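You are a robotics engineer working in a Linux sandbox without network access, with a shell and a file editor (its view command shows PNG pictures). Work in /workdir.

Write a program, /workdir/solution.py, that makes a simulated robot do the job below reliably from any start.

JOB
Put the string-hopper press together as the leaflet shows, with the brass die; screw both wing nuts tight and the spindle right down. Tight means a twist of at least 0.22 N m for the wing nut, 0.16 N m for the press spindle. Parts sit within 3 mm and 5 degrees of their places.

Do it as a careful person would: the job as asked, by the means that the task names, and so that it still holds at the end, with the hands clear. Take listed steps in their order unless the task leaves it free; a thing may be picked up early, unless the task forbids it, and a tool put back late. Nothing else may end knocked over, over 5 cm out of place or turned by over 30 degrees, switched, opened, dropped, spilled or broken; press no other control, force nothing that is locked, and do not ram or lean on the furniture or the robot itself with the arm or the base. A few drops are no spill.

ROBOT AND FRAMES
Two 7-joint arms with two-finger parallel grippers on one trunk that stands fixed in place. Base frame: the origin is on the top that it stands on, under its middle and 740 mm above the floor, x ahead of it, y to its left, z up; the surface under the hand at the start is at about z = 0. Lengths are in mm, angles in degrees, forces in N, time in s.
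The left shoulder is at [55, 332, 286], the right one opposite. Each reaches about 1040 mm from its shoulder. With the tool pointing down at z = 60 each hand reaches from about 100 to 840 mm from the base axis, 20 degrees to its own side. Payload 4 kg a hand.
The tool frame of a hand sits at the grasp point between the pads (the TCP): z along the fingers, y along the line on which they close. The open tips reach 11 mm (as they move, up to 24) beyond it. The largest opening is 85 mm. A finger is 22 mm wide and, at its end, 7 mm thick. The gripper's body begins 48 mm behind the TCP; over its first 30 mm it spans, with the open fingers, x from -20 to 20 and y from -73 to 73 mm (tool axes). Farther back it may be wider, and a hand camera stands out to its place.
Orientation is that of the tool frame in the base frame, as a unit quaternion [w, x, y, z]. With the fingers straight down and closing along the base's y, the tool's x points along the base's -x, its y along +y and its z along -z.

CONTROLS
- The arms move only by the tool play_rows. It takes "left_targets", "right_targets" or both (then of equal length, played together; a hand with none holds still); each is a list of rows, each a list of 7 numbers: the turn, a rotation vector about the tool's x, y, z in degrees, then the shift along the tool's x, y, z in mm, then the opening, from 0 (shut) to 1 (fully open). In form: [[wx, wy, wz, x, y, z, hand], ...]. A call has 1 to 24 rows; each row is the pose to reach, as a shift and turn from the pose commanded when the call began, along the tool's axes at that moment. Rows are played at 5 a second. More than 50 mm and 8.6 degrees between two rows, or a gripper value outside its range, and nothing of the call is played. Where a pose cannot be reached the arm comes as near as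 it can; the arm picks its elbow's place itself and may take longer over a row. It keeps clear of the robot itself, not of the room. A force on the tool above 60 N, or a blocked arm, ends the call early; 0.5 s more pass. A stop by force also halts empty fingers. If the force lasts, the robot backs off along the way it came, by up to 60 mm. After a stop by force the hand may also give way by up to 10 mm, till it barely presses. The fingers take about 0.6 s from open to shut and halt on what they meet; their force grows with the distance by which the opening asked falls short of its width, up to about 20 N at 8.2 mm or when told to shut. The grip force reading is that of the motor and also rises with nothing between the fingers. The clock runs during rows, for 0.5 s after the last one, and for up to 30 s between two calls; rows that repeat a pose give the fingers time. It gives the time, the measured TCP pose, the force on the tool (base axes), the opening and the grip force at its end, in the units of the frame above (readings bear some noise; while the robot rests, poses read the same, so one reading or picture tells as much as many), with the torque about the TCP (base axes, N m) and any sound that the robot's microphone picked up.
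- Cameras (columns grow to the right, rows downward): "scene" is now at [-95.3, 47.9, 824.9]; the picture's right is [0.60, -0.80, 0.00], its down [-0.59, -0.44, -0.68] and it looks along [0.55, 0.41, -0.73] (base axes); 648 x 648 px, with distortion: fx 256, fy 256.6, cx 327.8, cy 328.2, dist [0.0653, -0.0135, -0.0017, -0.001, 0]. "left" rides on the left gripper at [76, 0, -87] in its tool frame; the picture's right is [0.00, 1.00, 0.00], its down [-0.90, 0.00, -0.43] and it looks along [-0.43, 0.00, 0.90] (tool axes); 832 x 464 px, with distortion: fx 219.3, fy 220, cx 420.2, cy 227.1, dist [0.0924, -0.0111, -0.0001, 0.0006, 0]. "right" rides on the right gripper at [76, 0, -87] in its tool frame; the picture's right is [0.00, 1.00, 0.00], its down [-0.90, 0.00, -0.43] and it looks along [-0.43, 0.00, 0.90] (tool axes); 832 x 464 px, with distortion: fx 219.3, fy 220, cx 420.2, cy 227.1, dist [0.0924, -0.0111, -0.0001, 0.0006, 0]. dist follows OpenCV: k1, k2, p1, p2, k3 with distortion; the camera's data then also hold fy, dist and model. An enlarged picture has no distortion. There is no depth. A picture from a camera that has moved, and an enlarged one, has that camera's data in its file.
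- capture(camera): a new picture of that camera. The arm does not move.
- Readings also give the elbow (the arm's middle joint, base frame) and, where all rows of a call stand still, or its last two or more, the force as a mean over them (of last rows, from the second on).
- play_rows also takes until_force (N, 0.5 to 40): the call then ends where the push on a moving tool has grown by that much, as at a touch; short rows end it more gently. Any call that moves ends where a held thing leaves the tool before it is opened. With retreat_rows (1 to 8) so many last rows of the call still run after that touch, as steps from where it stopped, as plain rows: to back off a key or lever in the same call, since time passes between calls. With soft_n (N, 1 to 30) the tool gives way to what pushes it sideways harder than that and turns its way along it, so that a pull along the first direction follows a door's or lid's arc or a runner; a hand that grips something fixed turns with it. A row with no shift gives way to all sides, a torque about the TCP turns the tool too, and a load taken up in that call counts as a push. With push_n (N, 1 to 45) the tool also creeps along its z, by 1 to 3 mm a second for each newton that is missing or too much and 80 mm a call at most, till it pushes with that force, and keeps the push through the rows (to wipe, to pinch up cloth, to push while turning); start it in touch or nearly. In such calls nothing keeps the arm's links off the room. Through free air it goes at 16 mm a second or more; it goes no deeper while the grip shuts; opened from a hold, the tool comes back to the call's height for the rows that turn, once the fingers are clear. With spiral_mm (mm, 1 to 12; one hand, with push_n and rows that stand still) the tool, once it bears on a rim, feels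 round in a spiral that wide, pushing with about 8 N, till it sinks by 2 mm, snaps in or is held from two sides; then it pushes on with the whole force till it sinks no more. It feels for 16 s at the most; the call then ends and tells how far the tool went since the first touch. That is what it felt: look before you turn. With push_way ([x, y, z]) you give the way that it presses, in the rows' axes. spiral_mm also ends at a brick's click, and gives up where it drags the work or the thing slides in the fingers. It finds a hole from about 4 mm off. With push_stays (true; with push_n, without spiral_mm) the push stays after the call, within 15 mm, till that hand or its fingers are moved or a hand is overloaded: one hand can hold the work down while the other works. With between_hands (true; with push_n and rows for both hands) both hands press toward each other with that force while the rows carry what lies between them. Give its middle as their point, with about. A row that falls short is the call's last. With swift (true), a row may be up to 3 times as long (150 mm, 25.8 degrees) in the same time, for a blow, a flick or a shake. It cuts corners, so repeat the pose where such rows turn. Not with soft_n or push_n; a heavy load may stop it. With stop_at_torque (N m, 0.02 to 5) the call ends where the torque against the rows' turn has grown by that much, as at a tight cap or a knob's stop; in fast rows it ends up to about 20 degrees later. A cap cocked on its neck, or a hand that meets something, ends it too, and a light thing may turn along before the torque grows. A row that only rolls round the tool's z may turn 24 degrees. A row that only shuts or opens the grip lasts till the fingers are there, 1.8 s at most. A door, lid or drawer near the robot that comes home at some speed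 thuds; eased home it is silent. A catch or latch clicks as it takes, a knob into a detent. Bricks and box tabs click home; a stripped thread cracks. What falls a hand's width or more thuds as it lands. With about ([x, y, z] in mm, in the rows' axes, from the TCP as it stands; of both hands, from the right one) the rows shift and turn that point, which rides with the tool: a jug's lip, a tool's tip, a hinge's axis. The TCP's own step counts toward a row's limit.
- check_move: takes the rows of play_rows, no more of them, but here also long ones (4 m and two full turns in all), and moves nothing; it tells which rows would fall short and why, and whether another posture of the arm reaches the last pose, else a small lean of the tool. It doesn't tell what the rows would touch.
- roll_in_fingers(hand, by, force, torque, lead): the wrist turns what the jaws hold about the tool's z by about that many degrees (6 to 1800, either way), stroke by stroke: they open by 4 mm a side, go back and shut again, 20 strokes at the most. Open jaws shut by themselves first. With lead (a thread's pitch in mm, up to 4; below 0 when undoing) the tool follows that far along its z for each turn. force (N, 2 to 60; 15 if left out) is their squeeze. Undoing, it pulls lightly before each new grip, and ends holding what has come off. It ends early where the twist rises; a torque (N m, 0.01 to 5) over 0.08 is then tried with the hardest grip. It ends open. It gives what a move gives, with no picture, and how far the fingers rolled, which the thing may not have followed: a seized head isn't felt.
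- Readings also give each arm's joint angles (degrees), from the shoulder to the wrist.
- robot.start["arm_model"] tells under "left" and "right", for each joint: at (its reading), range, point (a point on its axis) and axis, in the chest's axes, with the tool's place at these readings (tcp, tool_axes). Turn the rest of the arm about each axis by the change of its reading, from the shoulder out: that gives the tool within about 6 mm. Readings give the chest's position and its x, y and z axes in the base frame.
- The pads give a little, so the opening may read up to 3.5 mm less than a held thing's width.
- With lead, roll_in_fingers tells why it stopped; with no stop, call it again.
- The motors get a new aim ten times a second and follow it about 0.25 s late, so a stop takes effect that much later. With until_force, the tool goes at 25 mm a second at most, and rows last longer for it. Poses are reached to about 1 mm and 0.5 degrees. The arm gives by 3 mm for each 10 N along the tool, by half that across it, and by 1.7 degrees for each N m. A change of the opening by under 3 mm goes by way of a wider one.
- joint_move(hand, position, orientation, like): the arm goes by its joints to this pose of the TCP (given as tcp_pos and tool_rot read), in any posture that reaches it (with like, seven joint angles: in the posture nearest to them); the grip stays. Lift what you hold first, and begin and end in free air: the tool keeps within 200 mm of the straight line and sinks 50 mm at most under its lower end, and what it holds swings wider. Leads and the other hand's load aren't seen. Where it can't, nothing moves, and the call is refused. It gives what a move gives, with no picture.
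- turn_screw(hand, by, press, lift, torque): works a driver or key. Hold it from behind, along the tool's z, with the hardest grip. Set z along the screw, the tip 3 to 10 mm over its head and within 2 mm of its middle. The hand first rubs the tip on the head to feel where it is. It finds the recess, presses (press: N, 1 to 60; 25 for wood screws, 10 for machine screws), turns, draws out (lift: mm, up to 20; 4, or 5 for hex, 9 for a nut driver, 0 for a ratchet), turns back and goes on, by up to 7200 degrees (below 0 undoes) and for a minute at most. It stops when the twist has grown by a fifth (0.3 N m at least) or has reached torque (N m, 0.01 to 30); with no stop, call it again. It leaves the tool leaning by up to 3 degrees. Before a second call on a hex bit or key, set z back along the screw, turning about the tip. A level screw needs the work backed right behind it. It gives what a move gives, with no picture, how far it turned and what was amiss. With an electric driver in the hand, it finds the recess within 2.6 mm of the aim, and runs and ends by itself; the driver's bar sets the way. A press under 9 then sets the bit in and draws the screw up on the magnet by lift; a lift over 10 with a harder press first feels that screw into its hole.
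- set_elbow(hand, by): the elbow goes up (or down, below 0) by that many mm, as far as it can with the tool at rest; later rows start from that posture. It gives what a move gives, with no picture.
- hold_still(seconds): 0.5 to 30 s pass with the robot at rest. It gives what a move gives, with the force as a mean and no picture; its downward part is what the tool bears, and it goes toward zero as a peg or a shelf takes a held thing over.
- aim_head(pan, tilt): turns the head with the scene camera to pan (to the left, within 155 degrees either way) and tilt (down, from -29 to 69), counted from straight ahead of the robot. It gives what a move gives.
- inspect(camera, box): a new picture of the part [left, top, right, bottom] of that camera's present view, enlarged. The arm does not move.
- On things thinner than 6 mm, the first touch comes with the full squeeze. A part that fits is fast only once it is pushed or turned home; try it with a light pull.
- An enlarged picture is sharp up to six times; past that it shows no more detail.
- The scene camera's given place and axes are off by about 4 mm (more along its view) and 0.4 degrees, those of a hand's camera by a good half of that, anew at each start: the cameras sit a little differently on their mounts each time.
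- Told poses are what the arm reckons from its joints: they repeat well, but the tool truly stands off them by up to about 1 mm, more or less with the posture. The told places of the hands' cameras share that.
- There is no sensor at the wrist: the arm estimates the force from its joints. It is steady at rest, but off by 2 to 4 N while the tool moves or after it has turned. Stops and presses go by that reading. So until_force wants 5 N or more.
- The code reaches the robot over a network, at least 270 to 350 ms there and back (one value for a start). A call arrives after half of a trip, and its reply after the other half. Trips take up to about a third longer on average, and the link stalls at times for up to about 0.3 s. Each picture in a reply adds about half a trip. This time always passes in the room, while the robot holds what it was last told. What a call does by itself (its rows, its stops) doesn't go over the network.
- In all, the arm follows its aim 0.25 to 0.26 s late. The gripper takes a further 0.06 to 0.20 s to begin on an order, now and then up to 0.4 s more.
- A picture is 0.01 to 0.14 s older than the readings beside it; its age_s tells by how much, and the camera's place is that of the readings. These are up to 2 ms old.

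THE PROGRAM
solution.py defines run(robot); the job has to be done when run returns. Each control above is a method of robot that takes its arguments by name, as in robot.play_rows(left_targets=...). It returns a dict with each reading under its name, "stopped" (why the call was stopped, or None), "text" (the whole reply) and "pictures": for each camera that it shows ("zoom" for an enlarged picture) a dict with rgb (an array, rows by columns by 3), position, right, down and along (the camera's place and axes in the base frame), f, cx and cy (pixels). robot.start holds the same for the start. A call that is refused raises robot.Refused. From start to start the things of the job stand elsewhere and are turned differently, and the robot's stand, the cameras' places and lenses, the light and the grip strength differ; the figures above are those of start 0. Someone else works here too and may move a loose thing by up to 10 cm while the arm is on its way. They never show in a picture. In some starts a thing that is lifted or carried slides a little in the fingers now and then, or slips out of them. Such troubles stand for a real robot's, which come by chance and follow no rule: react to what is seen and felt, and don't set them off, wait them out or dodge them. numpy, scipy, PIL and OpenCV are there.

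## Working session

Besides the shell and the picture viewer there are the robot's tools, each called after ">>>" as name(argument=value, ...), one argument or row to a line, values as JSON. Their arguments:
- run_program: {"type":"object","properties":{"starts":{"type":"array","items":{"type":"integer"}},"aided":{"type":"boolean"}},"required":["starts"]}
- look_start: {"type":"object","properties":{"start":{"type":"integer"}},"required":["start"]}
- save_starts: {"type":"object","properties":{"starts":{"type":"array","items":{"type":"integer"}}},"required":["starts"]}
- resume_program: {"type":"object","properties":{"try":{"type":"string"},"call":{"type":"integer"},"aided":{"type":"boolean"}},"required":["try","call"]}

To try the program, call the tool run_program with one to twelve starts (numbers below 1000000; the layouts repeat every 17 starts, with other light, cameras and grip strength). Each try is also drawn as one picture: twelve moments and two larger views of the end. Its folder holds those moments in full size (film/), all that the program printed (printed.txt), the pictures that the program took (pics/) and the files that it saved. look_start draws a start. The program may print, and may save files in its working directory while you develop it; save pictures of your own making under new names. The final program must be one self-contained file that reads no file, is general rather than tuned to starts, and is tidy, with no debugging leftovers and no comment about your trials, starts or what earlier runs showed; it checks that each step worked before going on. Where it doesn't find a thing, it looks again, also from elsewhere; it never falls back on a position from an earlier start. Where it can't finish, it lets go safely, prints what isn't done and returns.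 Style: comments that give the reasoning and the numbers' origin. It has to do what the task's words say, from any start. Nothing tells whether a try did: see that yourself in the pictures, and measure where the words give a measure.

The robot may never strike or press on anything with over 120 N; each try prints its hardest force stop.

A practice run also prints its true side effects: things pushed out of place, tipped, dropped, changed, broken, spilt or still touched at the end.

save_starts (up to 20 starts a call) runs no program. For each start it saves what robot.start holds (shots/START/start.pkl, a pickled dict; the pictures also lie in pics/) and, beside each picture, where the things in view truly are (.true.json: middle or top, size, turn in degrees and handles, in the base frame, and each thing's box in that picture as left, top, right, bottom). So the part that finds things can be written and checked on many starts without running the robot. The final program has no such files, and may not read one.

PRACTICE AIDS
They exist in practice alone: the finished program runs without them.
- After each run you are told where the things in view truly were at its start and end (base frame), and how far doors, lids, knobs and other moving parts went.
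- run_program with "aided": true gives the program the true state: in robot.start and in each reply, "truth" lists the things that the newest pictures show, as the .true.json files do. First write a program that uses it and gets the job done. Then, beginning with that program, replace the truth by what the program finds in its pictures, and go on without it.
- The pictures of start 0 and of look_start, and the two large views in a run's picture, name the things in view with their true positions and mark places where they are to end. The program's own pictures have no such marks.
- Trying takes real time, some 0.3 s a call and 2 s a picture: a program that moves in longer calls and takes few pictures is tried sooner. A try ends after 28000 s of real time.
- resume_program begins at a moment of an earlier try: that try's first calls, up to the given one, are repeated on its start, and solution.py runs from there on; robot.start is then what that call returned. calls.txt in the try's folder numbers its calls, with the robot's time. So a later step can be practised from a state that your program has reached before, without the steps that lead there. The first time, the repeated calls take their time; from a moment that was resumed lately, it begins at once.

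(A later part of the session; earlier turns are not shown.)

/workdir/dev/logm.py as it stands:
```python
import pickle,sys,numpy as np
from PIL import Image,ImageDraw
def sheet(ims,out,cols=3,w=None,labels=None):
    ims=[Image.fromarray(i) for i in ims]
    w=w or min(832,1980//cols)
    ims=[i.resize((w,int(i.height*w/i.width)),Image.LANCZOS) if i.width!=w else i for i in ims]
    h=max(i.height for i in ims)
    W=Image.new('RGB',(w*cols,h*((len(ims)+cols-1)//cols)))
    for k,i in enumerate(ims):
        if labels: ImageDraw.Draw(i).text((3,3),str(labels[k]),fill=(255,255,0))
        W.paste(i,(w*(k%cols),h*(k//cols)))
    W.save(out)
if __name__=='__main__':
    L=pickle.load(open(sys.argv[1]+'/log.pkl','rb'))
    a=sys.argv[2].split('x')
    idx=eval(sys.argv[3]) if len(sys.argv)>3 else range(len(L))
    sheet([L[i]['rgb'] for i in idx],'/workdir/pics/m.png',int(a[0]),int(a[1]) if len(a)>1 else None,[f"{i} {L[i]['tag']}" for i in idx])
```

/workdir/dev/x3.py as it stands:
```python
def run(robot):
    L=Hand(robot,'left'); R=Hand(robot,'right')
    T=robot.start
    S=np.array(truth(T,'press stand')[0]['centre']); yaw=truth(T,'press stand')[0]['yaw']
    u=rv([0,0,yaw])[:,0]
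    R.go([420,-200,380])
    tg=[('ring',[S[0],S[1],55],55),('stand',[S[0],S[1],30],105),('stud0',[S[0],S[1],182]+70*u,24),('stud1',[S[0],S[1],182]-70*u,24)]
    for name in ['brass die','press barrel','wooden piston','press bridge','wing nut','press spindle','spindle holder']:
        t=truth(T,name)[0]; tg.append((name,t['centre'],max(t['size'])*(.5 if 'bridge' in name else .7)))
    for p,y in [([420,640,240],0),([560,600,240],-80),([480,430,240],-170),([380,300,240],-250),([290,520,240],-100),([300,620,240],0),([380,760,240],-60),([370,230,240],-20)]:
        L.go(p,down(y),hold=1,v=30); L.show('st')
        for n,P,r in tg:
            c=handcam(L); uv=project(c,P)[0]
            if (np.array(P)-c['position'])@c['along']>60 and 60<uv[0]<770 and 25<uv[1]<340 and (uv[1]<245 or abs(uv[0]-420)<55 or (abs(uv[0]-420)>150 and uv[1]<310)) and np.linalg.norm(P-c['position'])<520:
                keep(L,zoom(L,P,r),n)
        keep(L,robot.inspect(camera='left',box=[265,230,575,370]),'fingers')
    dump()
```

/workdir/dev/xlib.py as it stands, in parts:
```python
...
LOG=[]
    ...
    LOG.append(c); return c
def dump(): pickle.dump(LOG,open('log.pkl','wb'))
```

>>> run_program(
  starts=[2],
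  aided=true,
)

```text
start 2: the program crashed; ended at 36 s after 43 calls; force stops 0; side effects: none; picture: runs/006_start2/film.png
truly, at the start (base frame, mm): press stand middle [407.0, 489.0, 97.0], turned -83.0 degrees; brass die middle [438.0, 776.0, 8.0], turned 157.0 degrees; press barrel middle [509.0, 703.0, 28.0], turned 13.0 degrees; wooden piston middle [538.0, 612.0, 36.0], turned -102.0 degrees; press bridge middle [498.0, 356.0, 11.0], turned 47.0 degrees; wing nut middle [192.0, 515.0, 12.0], turned 9.0 degrees; wing nut middle [241.0, 436.0, 12.0], turned 157.0 degrees; press spindle middle [295.0, 198.0, 13.0], turned 69.0 degrees; leaflet middle [252.0, -124.0, 133.0], turned -135.0 degrees; leaflet middle [615.0, 216.0, 133.0], turned -136.0 degrees; brown mailer left lid wing middle [184.0, 137.0, 2.0], turned to 0.0 degrees (shut 90.0, open 0.0); brown mailer tuck flap middle [166.0, 4.0, 2.0], turned to -0.0 degrees (shut 90.0, open 0.0); spindle holder middle [318.0, 325.0, 26.0], turned -135.0 degrees; brown mailer lid middle [108.0, 62.0, 2.0], turned to -0.0 degrees (shut 90.0, open 0.0); brown mailer left back ear middle [129.0, 206.0, 2.0], turned to 0.0 degrees (shut 90.0, open 0.0); star die middle [626.0, 548.0, 8.0], turned 45.0 degrees
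truly, at the end (base frame, mm): press stand middle [407.0, 489.0, 97.0], turned -83.0 degrees; brass die middle [438.0, 776.0, 8.0], turned 157.0 degrees; press barrel middle [509.0, 703.0, 28.0], turned 13.0 degrees; wooden piston middle [538.0, 612.0, 36.0], turned -102.0 degrees; press bridge middle [498.0, 356.0, 11.0], turned 47.0 degrees; wing nut middle [192.0, 515.0, 12.0], turned 9.0 degrees; wing nut middle [241.0, 436.0, 12.0], turned 157.0 degrees; press spindle middle [295.0, 198.0, 13.0], turned 69.0 degrees; spindle holder middle [318.0, 325.0, 26.0], turned -135.0 degrees; brown mailer left inner wall middle [123.0, 321.0, 2.0], turned to 0.0 degrees (shut 90.0, open 0.0); leaflet middle [252.0, -124.0, 133.0], turned -135.0 degrees; brown mailer left wall top middle [99.0, 297.0, 2.0], turned to 0.0 degrees (shut 90.0, open 0.0); brown mailer left outer wall middle [75.0, 273.0, 2.0], turned to -0.0 degrees (shut 90.0, open 0.0); star die middle [626.0, 548.0, 8.0], turned 45.0 degrees; brown mailer left front ear middle [8.0, 327.0, 2.0], turned to -0.0 degrees (shut 90.0, open 0.0); brown mailer left back ear middle [129.0, 206.0, 2.0], turned to 0.0 degrees (shut 90.0, open 0.0)
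truly, parts that move: brown mailer left lid wing turns from 90 (shut) to 0 (open) degrees: 0 at the start, 0 to 0 on the way, 0 at the end; brown mailer tuck flap turns from 90 (shut) to 0 (open) degrees: -0 at the start, -0 to -0 on the way, -0 at the end; brown mailer lid turns from 90 (shut) to 0 (open) degrees: -0 at the start, -0 to -0 on the way, -0 at the end; brown mailer left back ear turns from 90 (shut) to 0 (open) degrees: 0 at the start, 0 to 0 on the way, 0 at the end; brown mailer left inner wall turns from 90 (shut) to 0 (open) degrees: 0 at the start, 0 to 0 on the way, 0 at the end; brown mailer left wall top turns from 90 (shut) to 0 (open) degrees: 0 at the start, 0 to 0 on the way, 0 at the end; brown mailer left outer wall turns from 90 (shut) to 0 (open) degrees: -0 at the start, -0 to -0 on the way, -0 at the end; brown mailer left front ear turns from 90 (shut) to 0 (open) degrees: -0 at the start, -0 to -0 on the way, -0 at the end
st t 4.9 p [419.3 640.4 240.1] dp [-0.7  0.4  0.1] dR [-0.11 -0.11  0.23] F [-1.4  0.1 -0.3] T [ 0.   -0.25  0.08] w 85.1 0.1 q [ -21.5   27.2   30.1   86.7  -14.3   70.  -126.4] stop None ["left joints allow a turn about the tool's z of: [360.0, -90.0]"]
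st t 12.4 p [560.2 600.1 240.1] dp [0.2 0.1 0.1] dR [-0.09  0.07  0.3 ] F [ 0.4  0.9 -1.1] T [-0.04  0.17 -0.03] w 85.1 0.1 q [-23.3  38.4  10.5  63.9  -6.7  78.3 -67.3] stop None ["left joints allow a turn about the tool's z of: [270.0, -120.0]"]
st t 19.0 p [479.7 430.8 240.4] dp [-0.3  0.8  0.4] dR [ 0.02 -0.23  0.21] F [ 2.1  1.  -3.4] T [-0.06  0.37 -0.07] w 85.1 0.1 q [-23.3  20.9 -13.2  94.1   5.1  65.4  -1.5] stop None ["left joints allow a turn about the tool's z of: [230.0, -190.0]"]
st t 26.7 p [379.4 300.1 240.1] dp [-0.6  0.1  0.1] dR [ 0.04  0.25 -0.05] F [ 2.   1.8 -2.3] T [-0.06  0.21 -0.1 ] w 85.1 0.1 q [-23.4   8.6 -32.3 112.    5.3  61.   58.9] stop None ["left joints allow a turn about the tool's z of: [190.0, -240.0]"]
st t 34.2 p [289.6 520.2 239.6] dp [-0.4  0.2 -0.4] dR [0.18 0.15 0.02] F [ 0.5  0.7 -2. ] T [-0.04  0.07  0.  ] w 85.1 0.2 q [-41.2   3.6  -1.6 116.3   0.3  60.2 -40.6] stop None ["left joints allow a turn about the tool's z of: [220.0, -130.0]"]
Traceback (most recent call last):
  File "solution.py", line 75, in run
    keep(L,zoom(L,P,r),n)
           ~~~~^^^^^^^
  File "solution.py", line 53, in zoom
    r=h.r.inspect(camera=name or h.side,box=[int(uv[0]-r),int(uv[1]-r),int(uv[0]+r),int(uv[1]+r)])
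Refused: -1 is not a number from 0 to 464
```

```bash
cd /workdir; python3 dev/logm.py runs/006_start2 8
```

```text
Traceback (most recent call last):
  File "/workdir/dev/logm.py", line 14, in <module>
    L=pickle.load(open(sys.argv[1]+'/log.pkl','rb'))
                  ~~~~^^^^^^^^^^^^^^^^^^^^^^^^^^^^^
FileNotFoundError: [Errno 2] No such file or directory: 'runs/006_start2/log.pkl'
```

View /workdir/pics/m.png

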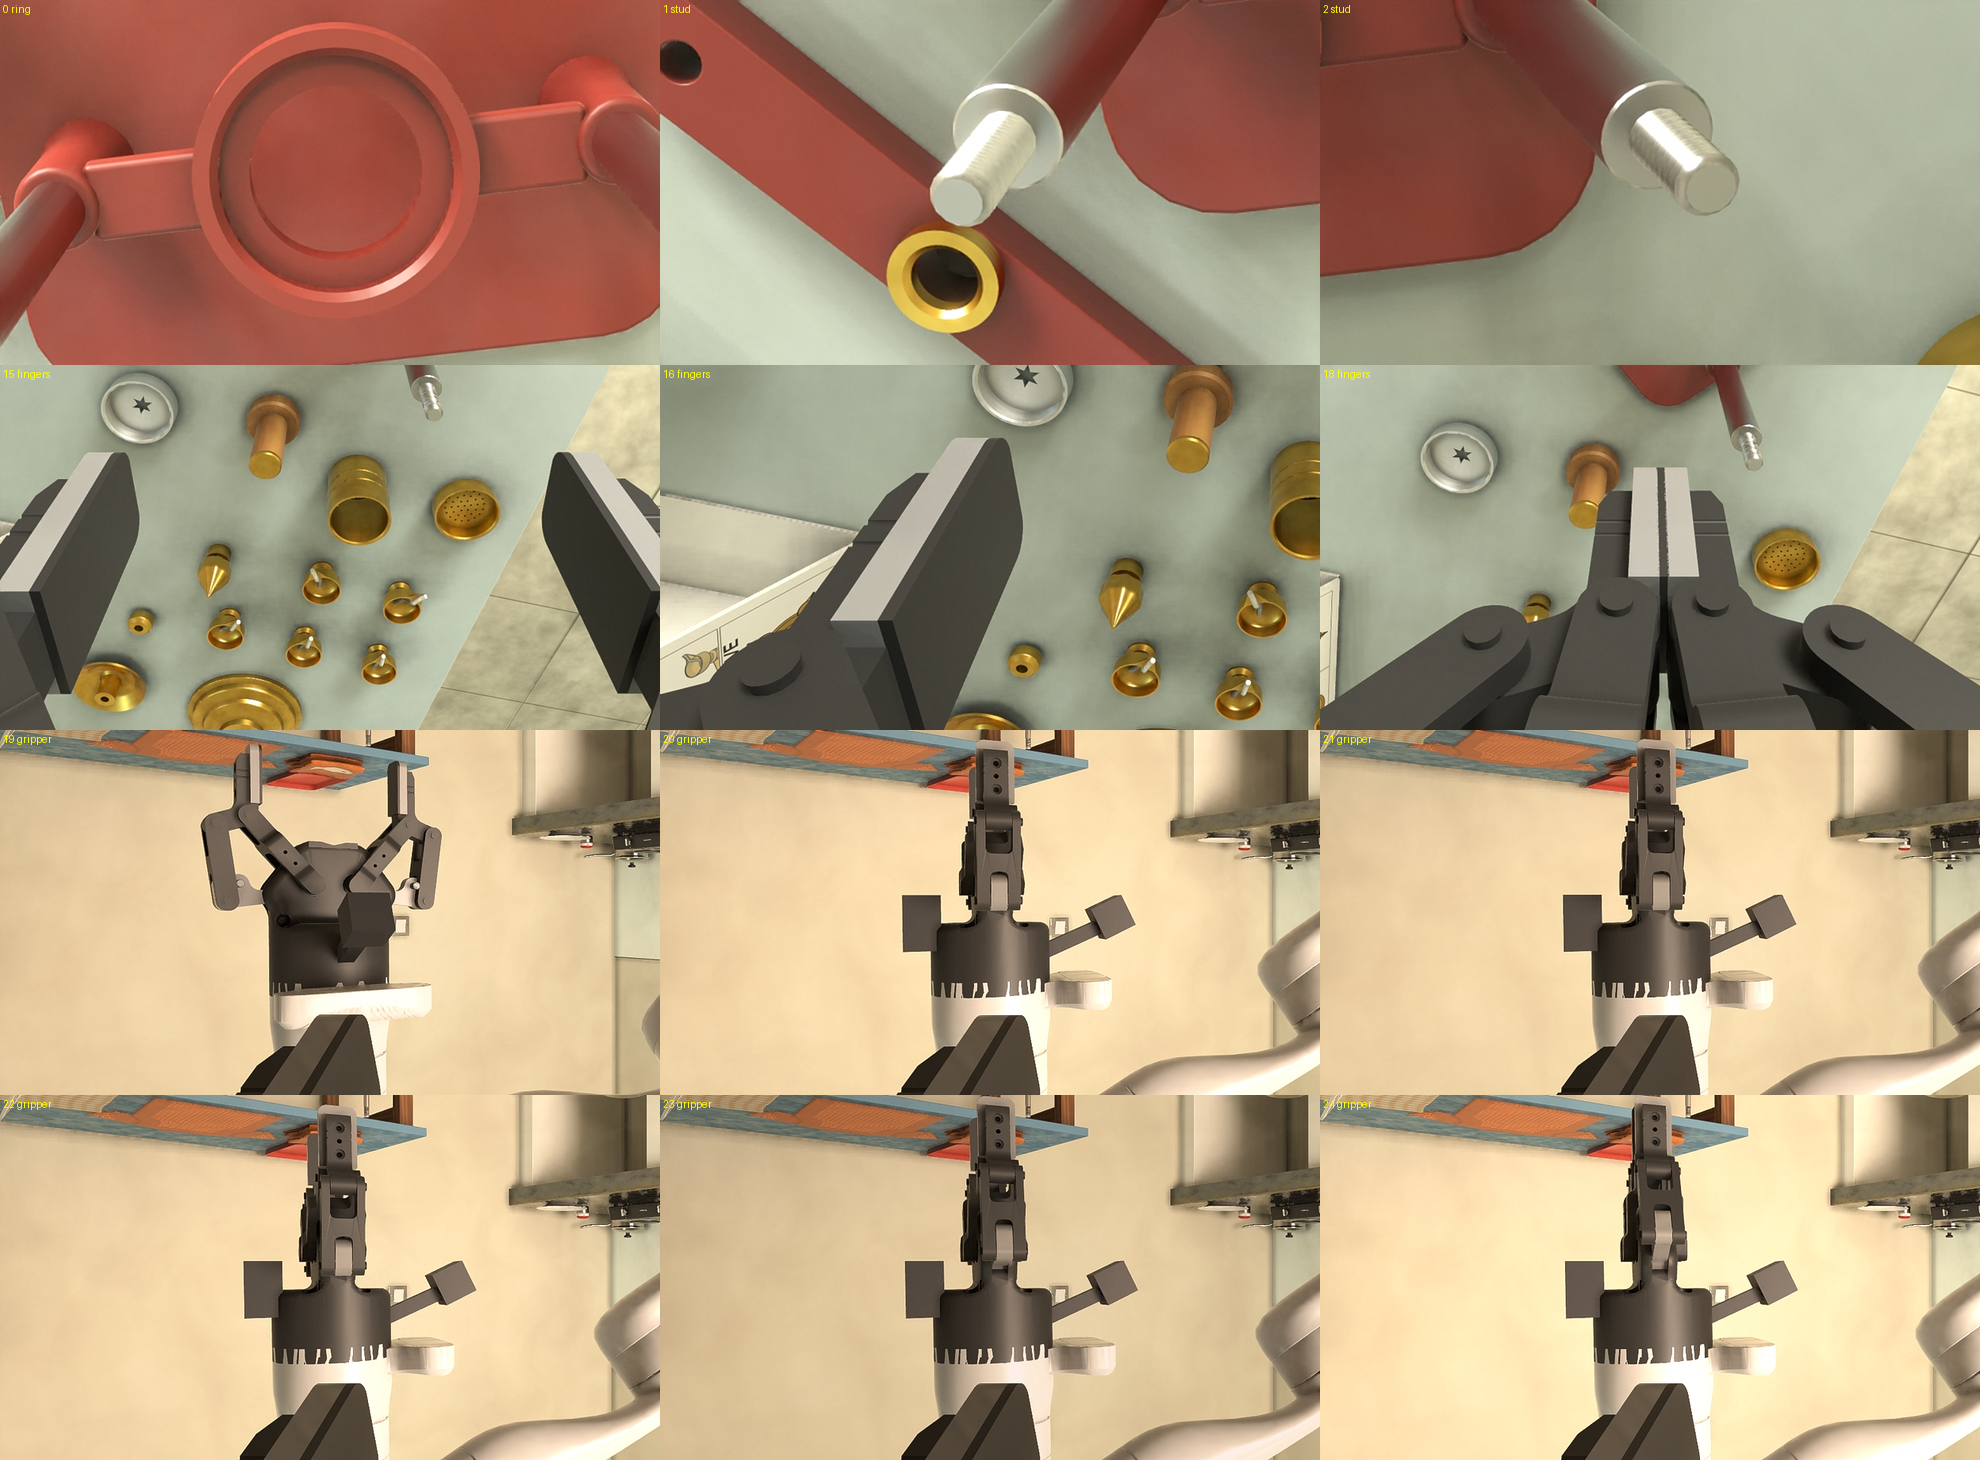

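```bash
cd /workdir/dev && python3 - <<'E'
s=open('xlib.py').read()
s=s.replace("box=[int(uv[0]-r),int(uv[1]-r),int(uv[0]+r),int(uv[1]+r)]","box=[max(0,int(uv[0]-r)),max(0,int(uv[1]-r)),min(832,int(uv[0]+r)),min(464,int(uv[1]+r))]")
s=s.replace("def dump(): pickle.dump(LOG,open('log.pkl','wb'))","def dump(): pickle.dump(LOG,open('log.pkl','wb'))\nimport atexit; atexit.register(dump)")
open('xlib.py','w').write(s)
E
cat xlib.py x3.py > ../solution.py; rm ../pics/m.png; df -h /workdir
```

```text
Filesystem      Size  Used Avail Use% Mounted on
/dev/vda        252G  1.6G   80G   2% /
```

>>> run_program(
  starts=[2],
  aided=true,
)

```text
start 2: the program ran to its end; ended at 57 s after 68 calls; force stops 0; side effects: none; picture: runs/007_start2/film.png
truly, at the start (base frame, mm): press stand middle [407.0, 489.0, 97.0], turned -83.0 degrees; brass die middle [438.0, 776.0, 8.0], turned 157.0 degrees; press barrel middle [509.0, 703.0, 28.0], turned 13.0 degrees; wooden piston middle [538.0, 612.0, 36.0], turned -102.0 degrees; press bridge middle [498.0, 356.0, 11.0], turned 47.0 degrees; wing nut middle [192.0, 515.0, 12.0], turned 9.0 degrees; wing nut middle [241.0, 436.0, 12.0], turned 157.0 degrees; press spindle middle [295.0, 198.0, 13.0], turned 69.0 degrees; leaflet middle [252.0, -124.0, 133.0], turned -135.0 degrees; leaflet middle [615.0, 216.0, 133.0], turned -136.0 degrees; brown mailer left lid wing middle [184.0, 137.0, 2.0], turned to 0.0 degrees (shut 90.0, open 0.0); brown mailer tuck flap middle [166.0, 4.0, 2.0], turned to -0.0 degrees (shut 90.0, open 0.0); spindle holder middle [318.0, 325.0, 26.0], turned -135.0 degrees; brown mailer lid middle [108.0, 62.0, 2.0], turned to -0.0 degrees (shut 90.0, open 0.0); brown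 mailer left back ear middle [129.0, 206.0, 2.0], turned to 0.0 degrees (shut 90.0, open 0.0); star die middle [626.0, 548.0, 8.0], turned 45.0 degrees
truly, at the end (base frame, mm): press stand middle [407.0, 489.0, 97.0], turned -83.0 degrees; brass die middle [438.0, 776.0, 8.0], turned 157.0 degrees; press barrel middle [509.0, 703.0, 28.0], turned 13.0 degrees; wooden piston middle [538.0, 612.0, 36.0], turned -102.0 degrees; press bridge middle [498.0, 356.0, 11.0], turned 47.0 degrees; wing nut middle [192.0, 515.0, 12.0], turned 9.0 degrees; wing nut middle [241.0, 436.0, 12.0], turned 157.0 degrees; press spindle middle [295.0, 198.0, 13.0], turned 69.0 degrees; spindle holder middle [318.0, 325.0, 26.0], turned -135.0 degrees; leaflet middle [615.0, 216.0, 133.0], turned -136.0 degrees; brown mailer left lid wing middle [184.0, 137.0, 2.0], turned to 0.0 degrees (shut 90.0, open 0.0); brown mailer left back ear middle [129.0, 206.0, 2.0], turned to 0.0 degrees (shut 90.0, open 0.0); brown mailer left inner wall middle [123.0, 321.0, 2.0], turned to 0.0 degrees (shut 90.0, open 0.0); leaflet middle [252.0, -124.0, 133.0], turned -135.0 degrees; brown mailer left wall top middle [99.0, 297.0, 2.0], turned to 0.0 degrees (shut 90.0, open 0.0); brown mailer left outer wall middle [75.0, 273.0, 2.0], turned to -0.0 degrees (shut 90.0, open 0.0)
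truly, parts that move: brown mailer left lid wing turns from 90 (shut) to 0 (open) degrees: 0 at the start, 0 to 0 on the way, 0 at the end; brown mailer tuck flap turns from 90 (shut) to 0 (open) degrees: -0 at the start, -0 to -0 on the way, -0 at the end; brown mailer lid turns from 90 (shut) to 0 (open) degrees: -0 at the start, -0 to -0 on the way, -0 at the end; brown mailer left back ear turns from 90 (shut) to 0 (open) degrees: 0 at the start, 0 to 0 on the way, 0 at the end; brown mailer left inner wall turns from 90 (shut) to 0 (open) degrees: 0 at the start, 0 to 0 on the way, 0 at the end; brown mailer left wall top turns from 90 (shut) to 0 (open) degrees: 0 at the start, 0 to 0 on the way, 0 at the end; brown mailer left outer wall turns from 90 (shut) to 0 (open) degrees: -0 at the start, -0 to -0 on the way, -0 at the end; brown mailer left front ear turns from 90 (shut) to 0 (open) degrees: -0 at the start, -0 to -0 on the way, -0 at the end
st t 4.9 p [419.3 640.4 240.1] dp [-0.7  0.4  0.1] dR [-0.11 -0.11  0.23] F [-1.4  0.1 -0.3] T [ 0.   -0.25  0.08] w 85.1 0.1 q [ -21.5   27.2   30.1   86.7  -14.3   70.  -126.4] stop None ["left joints allow a turn about the tool's z of: [360.0, -90.0]"]
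st t 12.4 p [560.2 600.1 240.1] dp [0.2 0.1 0.1] dR [-0.09  0.07  0.3 ] F [ 0.4  0.9 -1.1] T [-0.04  0.17 -0.03] w 85.1 0.1 q [-23.3  38.4  10.5  63.9  -6.7  78.3 -67.3] stop None ["left joints allow a turn about the tool's z of: [270.0, -120.0]"]
st t 18.9 p [479.8 429.9 240.1] dp [-0.2 -0.1  0.1] dR [ 0.13 -0.22 -0.24] F [ 2.2  1.1 -3.4] T [-0.07  0.4  -0.05] w 85.1 0.1 q [-22.9  20.9 -13.   94.2   5.2  65.3  -1.3] stop None ["left joints allow a turn about the tool's z of: [230.0, -190.0]"]
st t 26.7 p [379.5 299.9 240. ] dp [-0.5 -0.1  0. ] dR [ 0.19 -0.13  0.11] F [ 1.7  1.7 -2.8] T [-0.11  0.2  -0.14] w 85.1 0.1 q [-22.9   8.4 -32.  112.2   5.4  60.7  58.4] stop None ["left joints allow a turn about the tool's z of: [190.0, -240.0]"]
st t 34.2 p [290.  520.1 239.9] dp [ 0.   0.1 -0.1] dR [-0.25 -0.06  0.1 ] F [ 1.1  0.  -1.7] T [-0.01  0.25 -0.01] w 85.1 0.2 q [-41.2   3.6  -1.3 116.2  -0.1  60.3 -40.1] stop None ["left joints allow a turn about the tool's z of: [220.0, -130.0]"]
st t 41.4 p [299.3 620.  240.1] dp [-0.7  0.   0.1] dR [-0.23 -0.    0.11] F [ 0.1  0.  -0.3] T [0.13 0.   0.09] w 85.1 0.0 q [ -43.    13.4    9.6  104.4   -2.6   62.6 -126.5] stop None ["left joints allow a turn about the tool's z of: [360.0, -50.0]"]
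st t 46.3 p [379.5 760.5 240.5] dp [-0.5  0.5  0.5] dR [ 0.21  0.14 -0.1 ] F [ 1.9  0.8 -0.5] T [-0.05  0.2  -0.14] w 85.1 0.0 q [-54.6  33.7  -2.1  72.2   1.4  74.  -67.5] stop None ["left joints allow a turn about the tool's z of: [280.0, -150.0]"]
st t 53.7 p [369.7 229.9 239.9] dp [-0.3 -0.1 -0.1] dR [0.13 0.09 0.19] F [ 0.1  1.1 -1.1] T [-0.2   0.14 -0.01] w 85.1 0.0 q [  30.9    6.9   14.8  112.6   -1.9   60.9 -175.6] stop None ["left joints allow a turn about the tool's z of: [360.0, 0.0]"]
```

```bash
cd /workdir; python3 dev/logm.py runs/007_start2 7
```

```text
(no output)
```

View /workdir/pics/m.png

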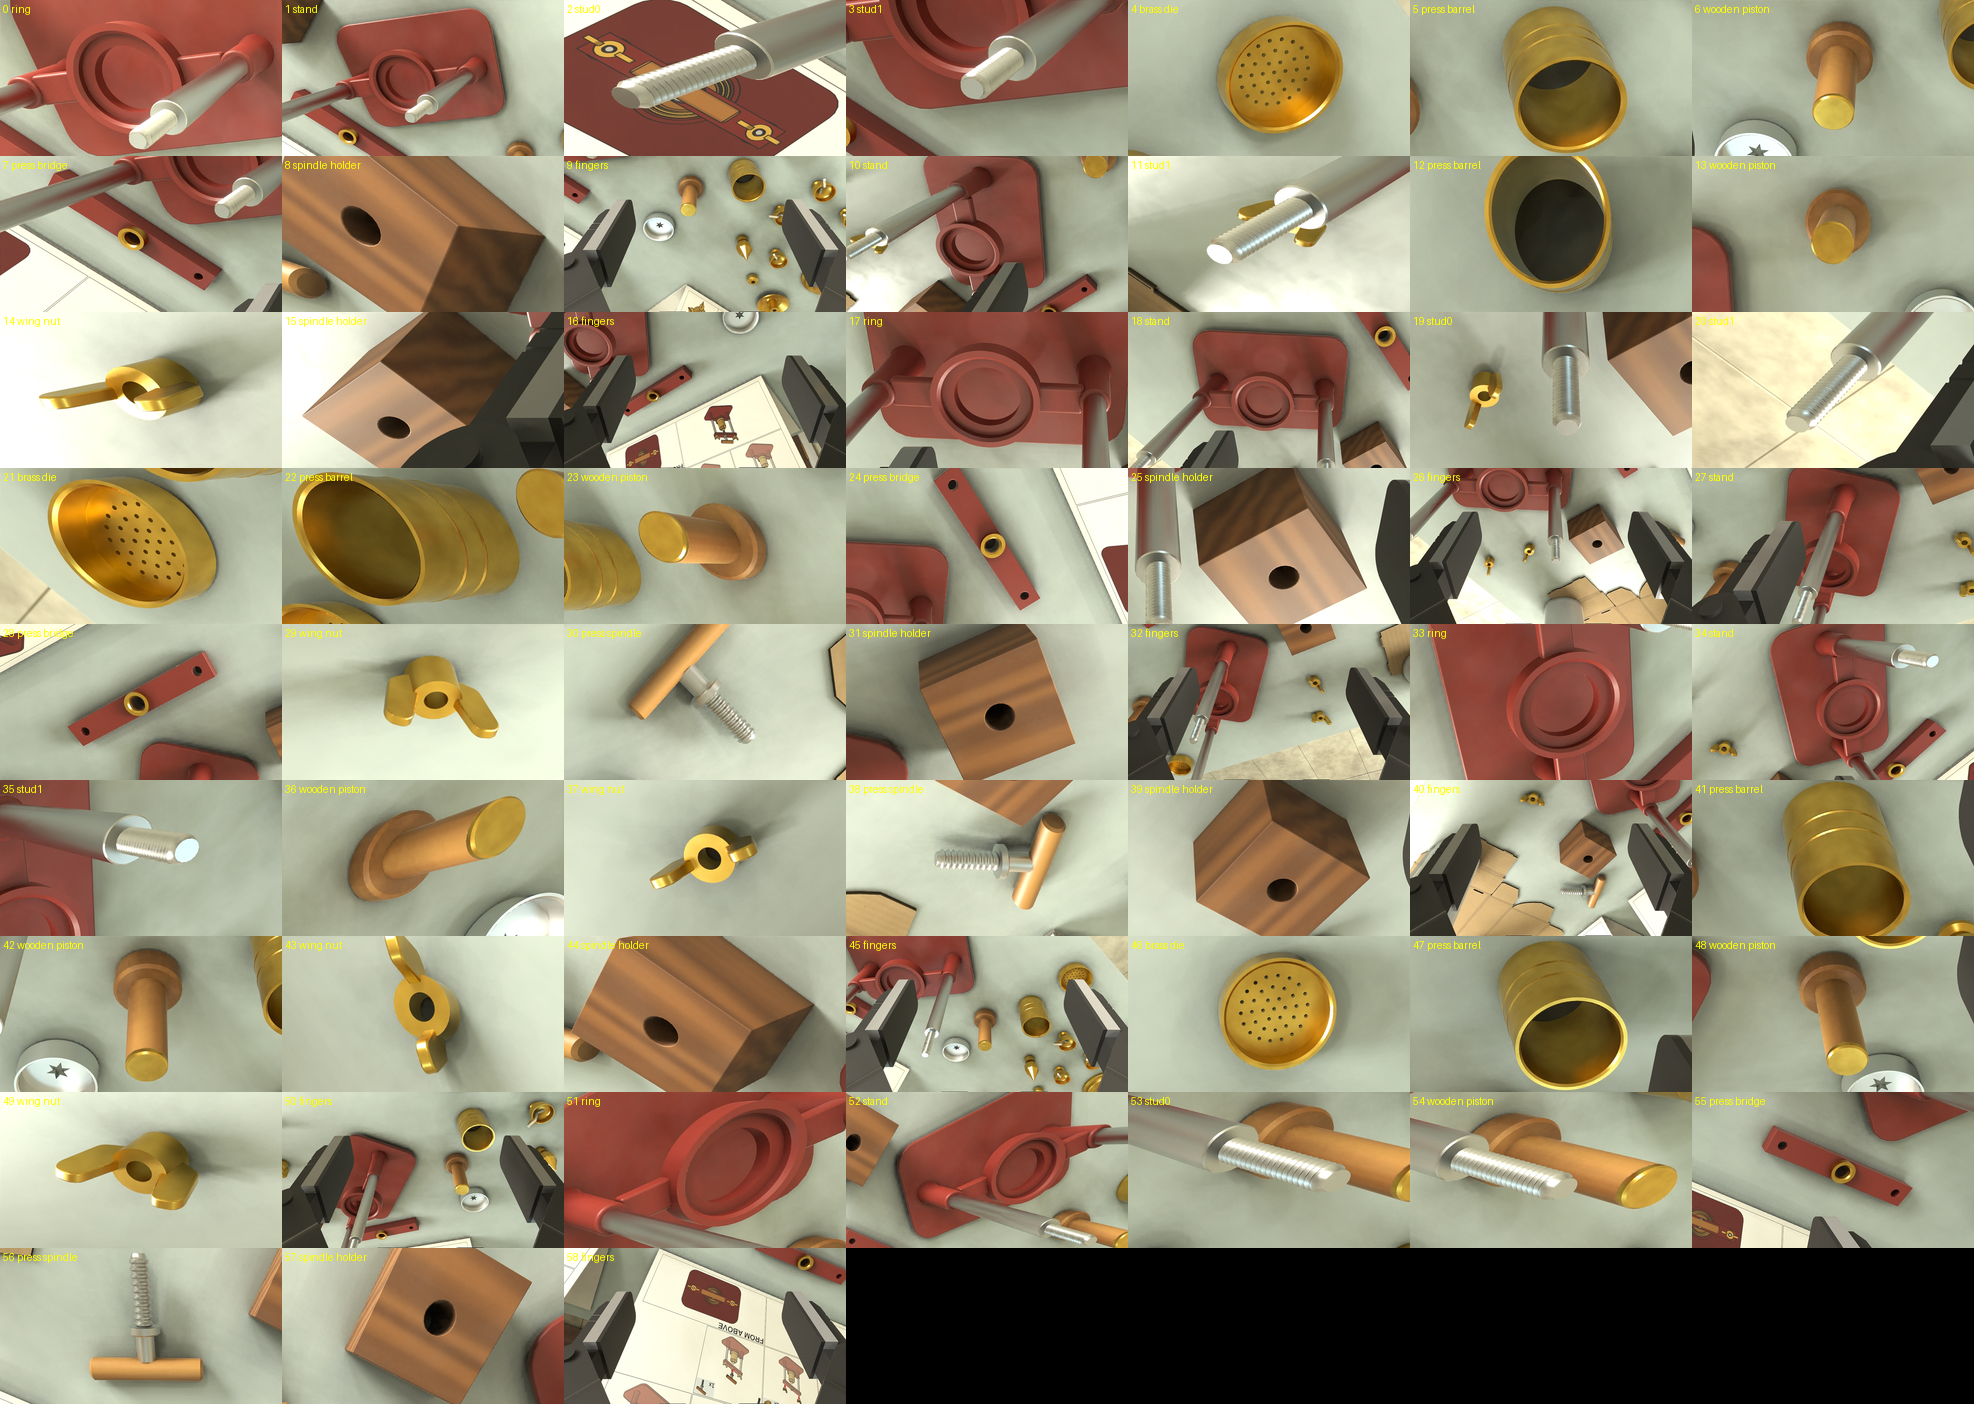

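```bash
mkdir -p /workdir/src && cd /workdir/src && cat > a_geometry.py <<'E'
import itertools

import cv2
import numpy as np
from scipy.spatial.transform import Rotation

# ---------------------------------------------------------------------------------------------
# Poses: 4 x 4 matrices. Lengths in mm, angles in degrees.
# ---------------------------------------------------------------------------------------------

X, Y, Z = np.eye(3)


def shift(x=0.0, y=0.0, z=0.0):
    pose = np.eye(4)
    pose[:3, 3] = x, y, z
    return pose


def turn(x=0.0, y=0.0, z=0.0):
    """The pose that turns by this rotation vector."""
    pose = np.eye(4)
    pose[:3, :3] = cv2.Rodrigues(np.radians([x, y, z]))[0]
    return pose


def turn_of(pose):
    """The rotation vector of a pose, or of each in a stack of poses."""
    return np.degrees(Rotation.from_matrix(pose[..., :3, :3]).as_rotvec())


def inverse(pose):
    return np.linalg.inv(pose)


def place_of(pose):
    return pose[..., :3, 3]


def apply(pose, points):
    return np.asarray(points, float) @ pose[:3, :3].T + pose[:3, 3]


def length(vectors):
    return np.linalg.norm(vectors, axis=-1)


def unit(vectors):
    return vectors / np.maximum(length(vectors), 1e-9)[..., None]


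def heading(vector):
    return np.degrees(np.arctan2(vector[1], vector[0]))


def wrapped(angle, period=360.0):
    return (angle + period / 2) % period - period / 2


def angle_between(a, b):
    return np.degrees(np.arccos(np.clip(unit(a) @ unit(b), -1, 1)))


def turned_about(point, rotation, pose):
    """The pose after a turn (in base axes) about a point."""
    return shift(*point) @ rotation @ shift(*-np.asarray(point)) @ pose


def swing(a, b):
    """The smallest turn that takes direction a to direction b."""
    return turn(*unit(np.cross(a, b)) * angle_between(a, b))
E
cat > b_solids.py <<'E'


# ---------------------------------------------------------------------------------------------
# Solids. One description of a thing serves for finding it in pictures and for keeping clear of it.
# ---------------------------------------------------------------------------------------------


class Section:
    """A plane figure, with a table of signed distances to its border (below 0 inside)."""

    def __init__(self, corners):
        self.corners = np.array(corners, float)
        self.cell = max(0.1, np.ptp(self.corners, axis=0).max() / 500)
        self.low = self.corners.min(0) - 60 * self.cell
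        self.size = (np.ptp(self.corners, axis=0) / self.cell).astype(int) + 121
        inside = np.zeros(self.size[::-1], np.uint8)
        cv2.fillPoly(inside, [np.round((self.corners - self.low) / self.cell).astype(np.int32)], 1)
        self.table = self.cell * (cv2.distanceTransform(1 - inside, cv2.DIST_L2, 5)
                                  - cv2.distanceTransform(inside, cv2.DIST_L2, 5) + inside)

    def distance(self, a, b):
        a, b = (a - self.low[0]) / self.cell, (b - self.low[1]) / self.cell
        column, row = np.clip(a, 0, self.size[0] - 1), np.clip(b, 0, self.size[1] - 1)
        return (self.table[(row + 0.5).astype(int), (column + 0.5).astype(int)]
                + self.cell * np.sqrt((a - column) ** 2 + (b - row) ** 2))


def along_line(a, b, step):
    """Points spread over a line, each with the line's direction (N x 6)."""
    count = max(1, int(length(b - a) / step + 0.37))
    share = (np.arange(count)[:, None] + 0.5) / count
    return np.hstack([a + share * (b - a), np.tile(unit(b - a), (count, 1))])


def along_circle(radius, z, step):
    count = max(10, int(2 * np.pi * radius / step))
    angle = np.arange(count) * 2 * np.pi / count
    c, s = np.cos(angle), np.sin(angle)
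    return np.stack([radius * c, radius * s, np.full(count, z), -s, c, 0 * c], 1)


class Turned:
    """A body of revolution about its z; the profile is a closed line of (radius, z)."""

    def __init__(self, material, profile, pose=np.eye(4)):
        self.material, self.pose, self.profile = material, pose, np.array(profile, float)
        solid = self.profile[:, 0].min() == 0
        mirrored = self.profile[::-1] * [-1, 1]
        self.section = Section(np.vstack([self.profile, mirrored]) if solid else self.profile)

    def distance(self, p):
        return self.section.distance(np.sqrt(p[..., 0] ** 2 + p[..., 1] ** 2), p[..., 2])

    def rims(self, step):
        return [along_circle(r, z, step) for r, z in self.profile if r > 0]

    def flanks(self, eye, step):
        """The lines along which the eye grazes the cylinders and cones."""
        lines, reach = [], np.hypot(eye[0], eye[1]) + 1e-9
        for (r0, z0), (r1, z1) in zip(self.profile, np.roll(self.profile, -1, 0)):
            if min(r0, r1) > 0 and abs(z1 - z0) > 2:
                cosine = (r0 + (r1 - r0) * (eye[2] - z0) / (z1 - z0)) / reach
                for side in (-1, 1) if abs(cosine) < 1 else ():
                    angle = np.arctan2(eye[1], eye[0]) + side * np.arccos(cosine)
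                    out = np.array([np.cos(angle), np.sin(angle), 0])
                    lines.append(along_line(r0 * out + z0 * Z, r1 * out + z1 * Z, step))
        return lines

    def skin(self, step):
        rings = np.vstack([along_line(a, b, step)[:, :2]
                           for a, b in zip(self.profile, np.roll(self.profile, -1, 0))])
        return np.vstack([along_circle(r, z, step)[:, :3] for r, z in rings if r > 0])


class Slab:
    """A plane figure in x and y, drawn out from z0 to z1."""

    def __init__(self, material, corners, z0, z1, pose=np.eye(4)):
        self.material, self.pose, self.z0, self.z1 = material, pose, z0, z1
        self.section = Section(corners)
        flat = np.pad(self.section.corners, ((0, 0), (0, 1)))
        self.sides = list(zip(flat, np.roll(flat, -1, 0)))

    def distance(self, p):
        across = self.section.distance(p[..., 0], p[..., 1])
        along = np.maximum(self.z0 - p[..., 2], p[..., 2] - self.z1)
        return (np.sqrt(np.maximum(across, 0) ** 2 + np.maximum(along, 0) ** 2)
                + np.minimum(np.maximum(across, along), 0))

    def rims(self, step):
        lines = [along_line(a + z * Z, b + z * Z, step)
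                 for a, b in self.sides for z in (self.z0, self.z1)]
        for (a, b), (_, c) in zip(self.sides, self.sides[1:] + self.sides[:1]):
            if angle_between(b - a, c - b) > 60:  # gentler corners only stand for a curve
                lines.append(along_line(b + self.z0 * Z, b + self.z1 * Z, step))
        return lines

    def flanks(self, eye, step):
        return []

    def skin(self, step):
        low, high = self.section.corners.min(0), self.section.corners.max(0)
        x, y = np.meshgrid(*(along_line(low[[i]], high[[i]], step)[:, 0] for i in (0, 1)))
        face = np.stack([x, y, 0 * x], -1)[self.section.distance(x, y) < 0]
        border = np.vstack([along_line(a, b, step)[:, :3] for a, b in self.sides])
        levels = along_line(self.z0 * Z, self.z1 * Z, step)[:, :3]
        return np.vstack([face + self.z0 * Z, face + self.z1 * Z] + [border + z for z in levels])


def rectangle(x0, x1, y0, y1, radius=0):
    if not radius:
        return [(x0, y0), (x1, y0), (x1, y1), (x0, y1)]
    middles = rectangle(x0 + radius, x1 - radius, y0 + radius, y1 - radius)
    return [(x + radius * np.cos(a), y + radius * np.sin(a)) for k, (x, y) in enumerate(middles)
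            for a in np.radians(180 + 90 * k + np.linspace(0, 90, 6))]


class Shape:
    """A rigid thing made of solids. period: the least turn about its z that leaves it as it
    was, 0 if it is round."""

    def __init__(self, name, solids, period=180):
        self.name, self.solids, self.period = name, solids, period
        self.into = [inverse(solid.pose) for solid in solids]
        self.rim_points = {}
        corners = self.rims(4.0)[:, :3]
        self.middle = (corners.min(0) + corners.max(0)) / 2
        self.radius = length(corners - self.middle).max()
        self.step = max(1.5, self.radius / 14)  # some hundred points for a thing of any size
        skins = [apply(solid.pose, solid.skin(2 * self.step)) for solid in solids]
        materials = np.concatenate([[s.material] * len(k) for s, k in zip(solids, skins)])
        bare = self.distance(np.vstack(skins)) > -0.5
        self.skin, self.materials = np.vstack(skins)[bare], materials[bare]
        self.points = np.vstack([self.skin, self.rims(2 * self.step)[:, :3]])

    def distance(self, points):
        return np.min([solid.distance(apply(into, points))
                       for solid, into in zip(self.solids, self.into)], 0)

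    @staticmethod
    def gathered(solids_and_lines):
        lines = [moved_edges(solid.pose, line) for solid, some in solids_and_lines for line in some]
        return np.vstack(lines + [np.zeros((0, 6))])

    def rims(self, step):
        if step not in self.rim_points:
            self.rim_points[step] = self.gathered((s, s.rims(step)) for s in self.solids)
        return self.rim_points[step]

    def edges(self, eye):
        """All points, with directions, where a picture taken from the eye may show an edge."""
        flanks = self.gathered((solid, solid.flanks(apply(into, eye), self.step))
                               for solid, into in zip(self.solids, self.into))
        return np.vstack([self.rims(self.step), flanks])

    def hides(self, points, eye, margin=-0.25):
        """Whether the shape, grown by the margin, stands between the eye and each point."""
        rays = unit(eye - points)
        nearest = np.sum((self.middle - points) * rays, 1)
        gone = np.maximum(nearest - self.radius - abs(margin), 0.0)
        end = np.minimum(nearest + self.radius + abs(margin), length(eye - points))
        hidden = np.zeros(len(points), bool)
        miss = length(points + nearest[:, None] * rays - self.middle)
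        going = np.flatnonzero((miss < self.radius + abs(margin)) & (gone < end))
        while len(going):
            free = self.distance(points[going] + gone[going, None] * rays[going]) - margin
            hidden[going] = free < 0
            gone[going] += np.maximum(free, np.minimum(0.6 + 0.3 * gone[going], 2 * self.step))
            going = going[(free >= 0) & (gone[going] < end[going])]
        return hidden


def moved_edges(pose, edges):
    return np.hstack([apply(pose, edges[:, :3]), edges[:, 3:] @ pose[:3, :3].T])
E
cat > ../dev/meas.py <<'E'
import sys,pickle
sys.path.insert(0,'/workdir/dev')
for f in ['a_geometry','b_solids']: exec(open(f'/workdir/src/{f}.py').read())
from logm import sheet
np.set_printoptions(precision=2,suppress=True,linewidth=200)
def campose(c):
    T=np.eye(4); T[:3,0]=c['right'];T[:3,1]=c['down'];T[:3,2]=c['along'];T[:3,3]=c['position']; return T
def toolpose(c):
    T=np.eye(4); T[:3,:3]=c['R']; T[:3,3]=c['p']; return T
def proj(c,P,E=np.eye(4)):
    p=apply(inverse(campose(c)@E),P); return p[...,:2]/p[...,2:]*c['f']+[c['cx'],c['cy']]
def planeview(c,T,ar,br,s=8,E=np.eye(4),grid=5):
    a,b=np.meshgrid(np.arange(ar[0],ar[1],1/s),np.arange(br[1],br[0],-1/s))
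    uv=proj(c,apply(T,np.stack([a,b,0*a],-1)),E).astype(np.float32)
    im=cv2.remap(c['rgb'],uv[...,0],uv[...,1],cv2.INTER_LINEAR); g=im.copy()
    for x in range(int(np.ceil(ar[0]/grid))*grid,ar[1],grid):
        cv2.line(g,(int((x-ar[0])*s),0),(int((x-ar[0])*s),9999),(0,0,255),1)
    for y in range(int(np.ceil(br[0]/grid))*grid,br[1],grid):
        cv2.line(g,(0,int((br[1]-y)*s)),(9999,int((br[1]-y)*s)),(0,0,255),1)
    im=cv2.addWeighted(im,.75,g,.25,0)
    for x in range(int(np.ceil(ar[0]/grid/2))*grid*2,ar[1],grid*2): cv2.putText(im,str(x),(int((x-ar[0])*s),10),0,.35,(0,0,255))
    for y in range(int(np.ceil(br[0]/grid/2))*grid*2,br[1],grid*2): cv2.putText(im,str(y),(0,int((br[1]-y)*s)),0,.35,(0,0,255))
    return im
def measure(c,uv,n,rng,sig):
    if 'F' not in c: c['F']=cv2.GaussianBlur(np.log(c['rgb'].astype(np.float32)+25),(0,0),.8)
    R=int(np.ceil(rng))+2; s=np.arange(-R,R+1); t=np.c_[-n[:,1],n[:,0]]
    prof=0
    for k in (-3,-1.5,0,1.5,3):
        q=(uv[:,None]+s[None,:,None]*n[:,None]+k*t[:,None]).astype(np.float32)
        prof=prof+cv2.remap(c['F'],q[...,0],q[...,1],cv2.INTER_LINEAR,borderMode=cv2.BORDER_REPLICATE)/5
    g=length(prof[:,2:]-prof[:,:-2]); m=g[:,1:-1]; ss=s[2:-2]
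    peak=(m>=g[:,:-2])&(m>g[:,2:])&(m>.04)
    sc=peak*(m/(m+.25))*np.exp(-.5*(ss/sig)**2); j=sc.argmax(1); i=np.arange(len(j))
    a,b,d=g[i,j],g[i,j+1],g[i,j+2]
    return ss[j]+.5*(a-d)/np.minimum(a-2*b+d,-1e-6)*(sc[i,j]>0),(sc[i,j]>0)*b/(b+.1)
E
cat > ../dev/m1.py <<'E'
exec(open('/workdir/dev/meas.py').read())
L=pickle.load(open('/workdir/runs/007_start2/log.pkl','rb'))
up=turn(90,0,0)
ims=[planeview(L[29],shift(192,515,0)@turn(z=9)@up,(-30,30),(-8,32),11),
planeview(L[49],shift(192,515,0)@turn(z=9)@up,(-30,30),(-8,32),11),
planeview(L[56],shift(295,198,13)@turn(z=69)@turn(x=-96)@up@turn(z=90),(-55,55),(-50,50),6),
planeview(L[38],shift(295,198,13)@turn(z=69)@turn(x=-96)@up@turn(z=90),(-55,55),(-50,50),6),
planeview(L[17],shift(407,489,0)@turn(z=-83)@up,(-90,75),(0,100),4),
planeview(L[19],shift(407,489,0)@turn(z=-83)@up,(40,100),(155,205),11),
]
sheet(ims,'/workdir/pics/m.png',3)
E
python3 ../dev/m1.py
```

```text
(no output)
```

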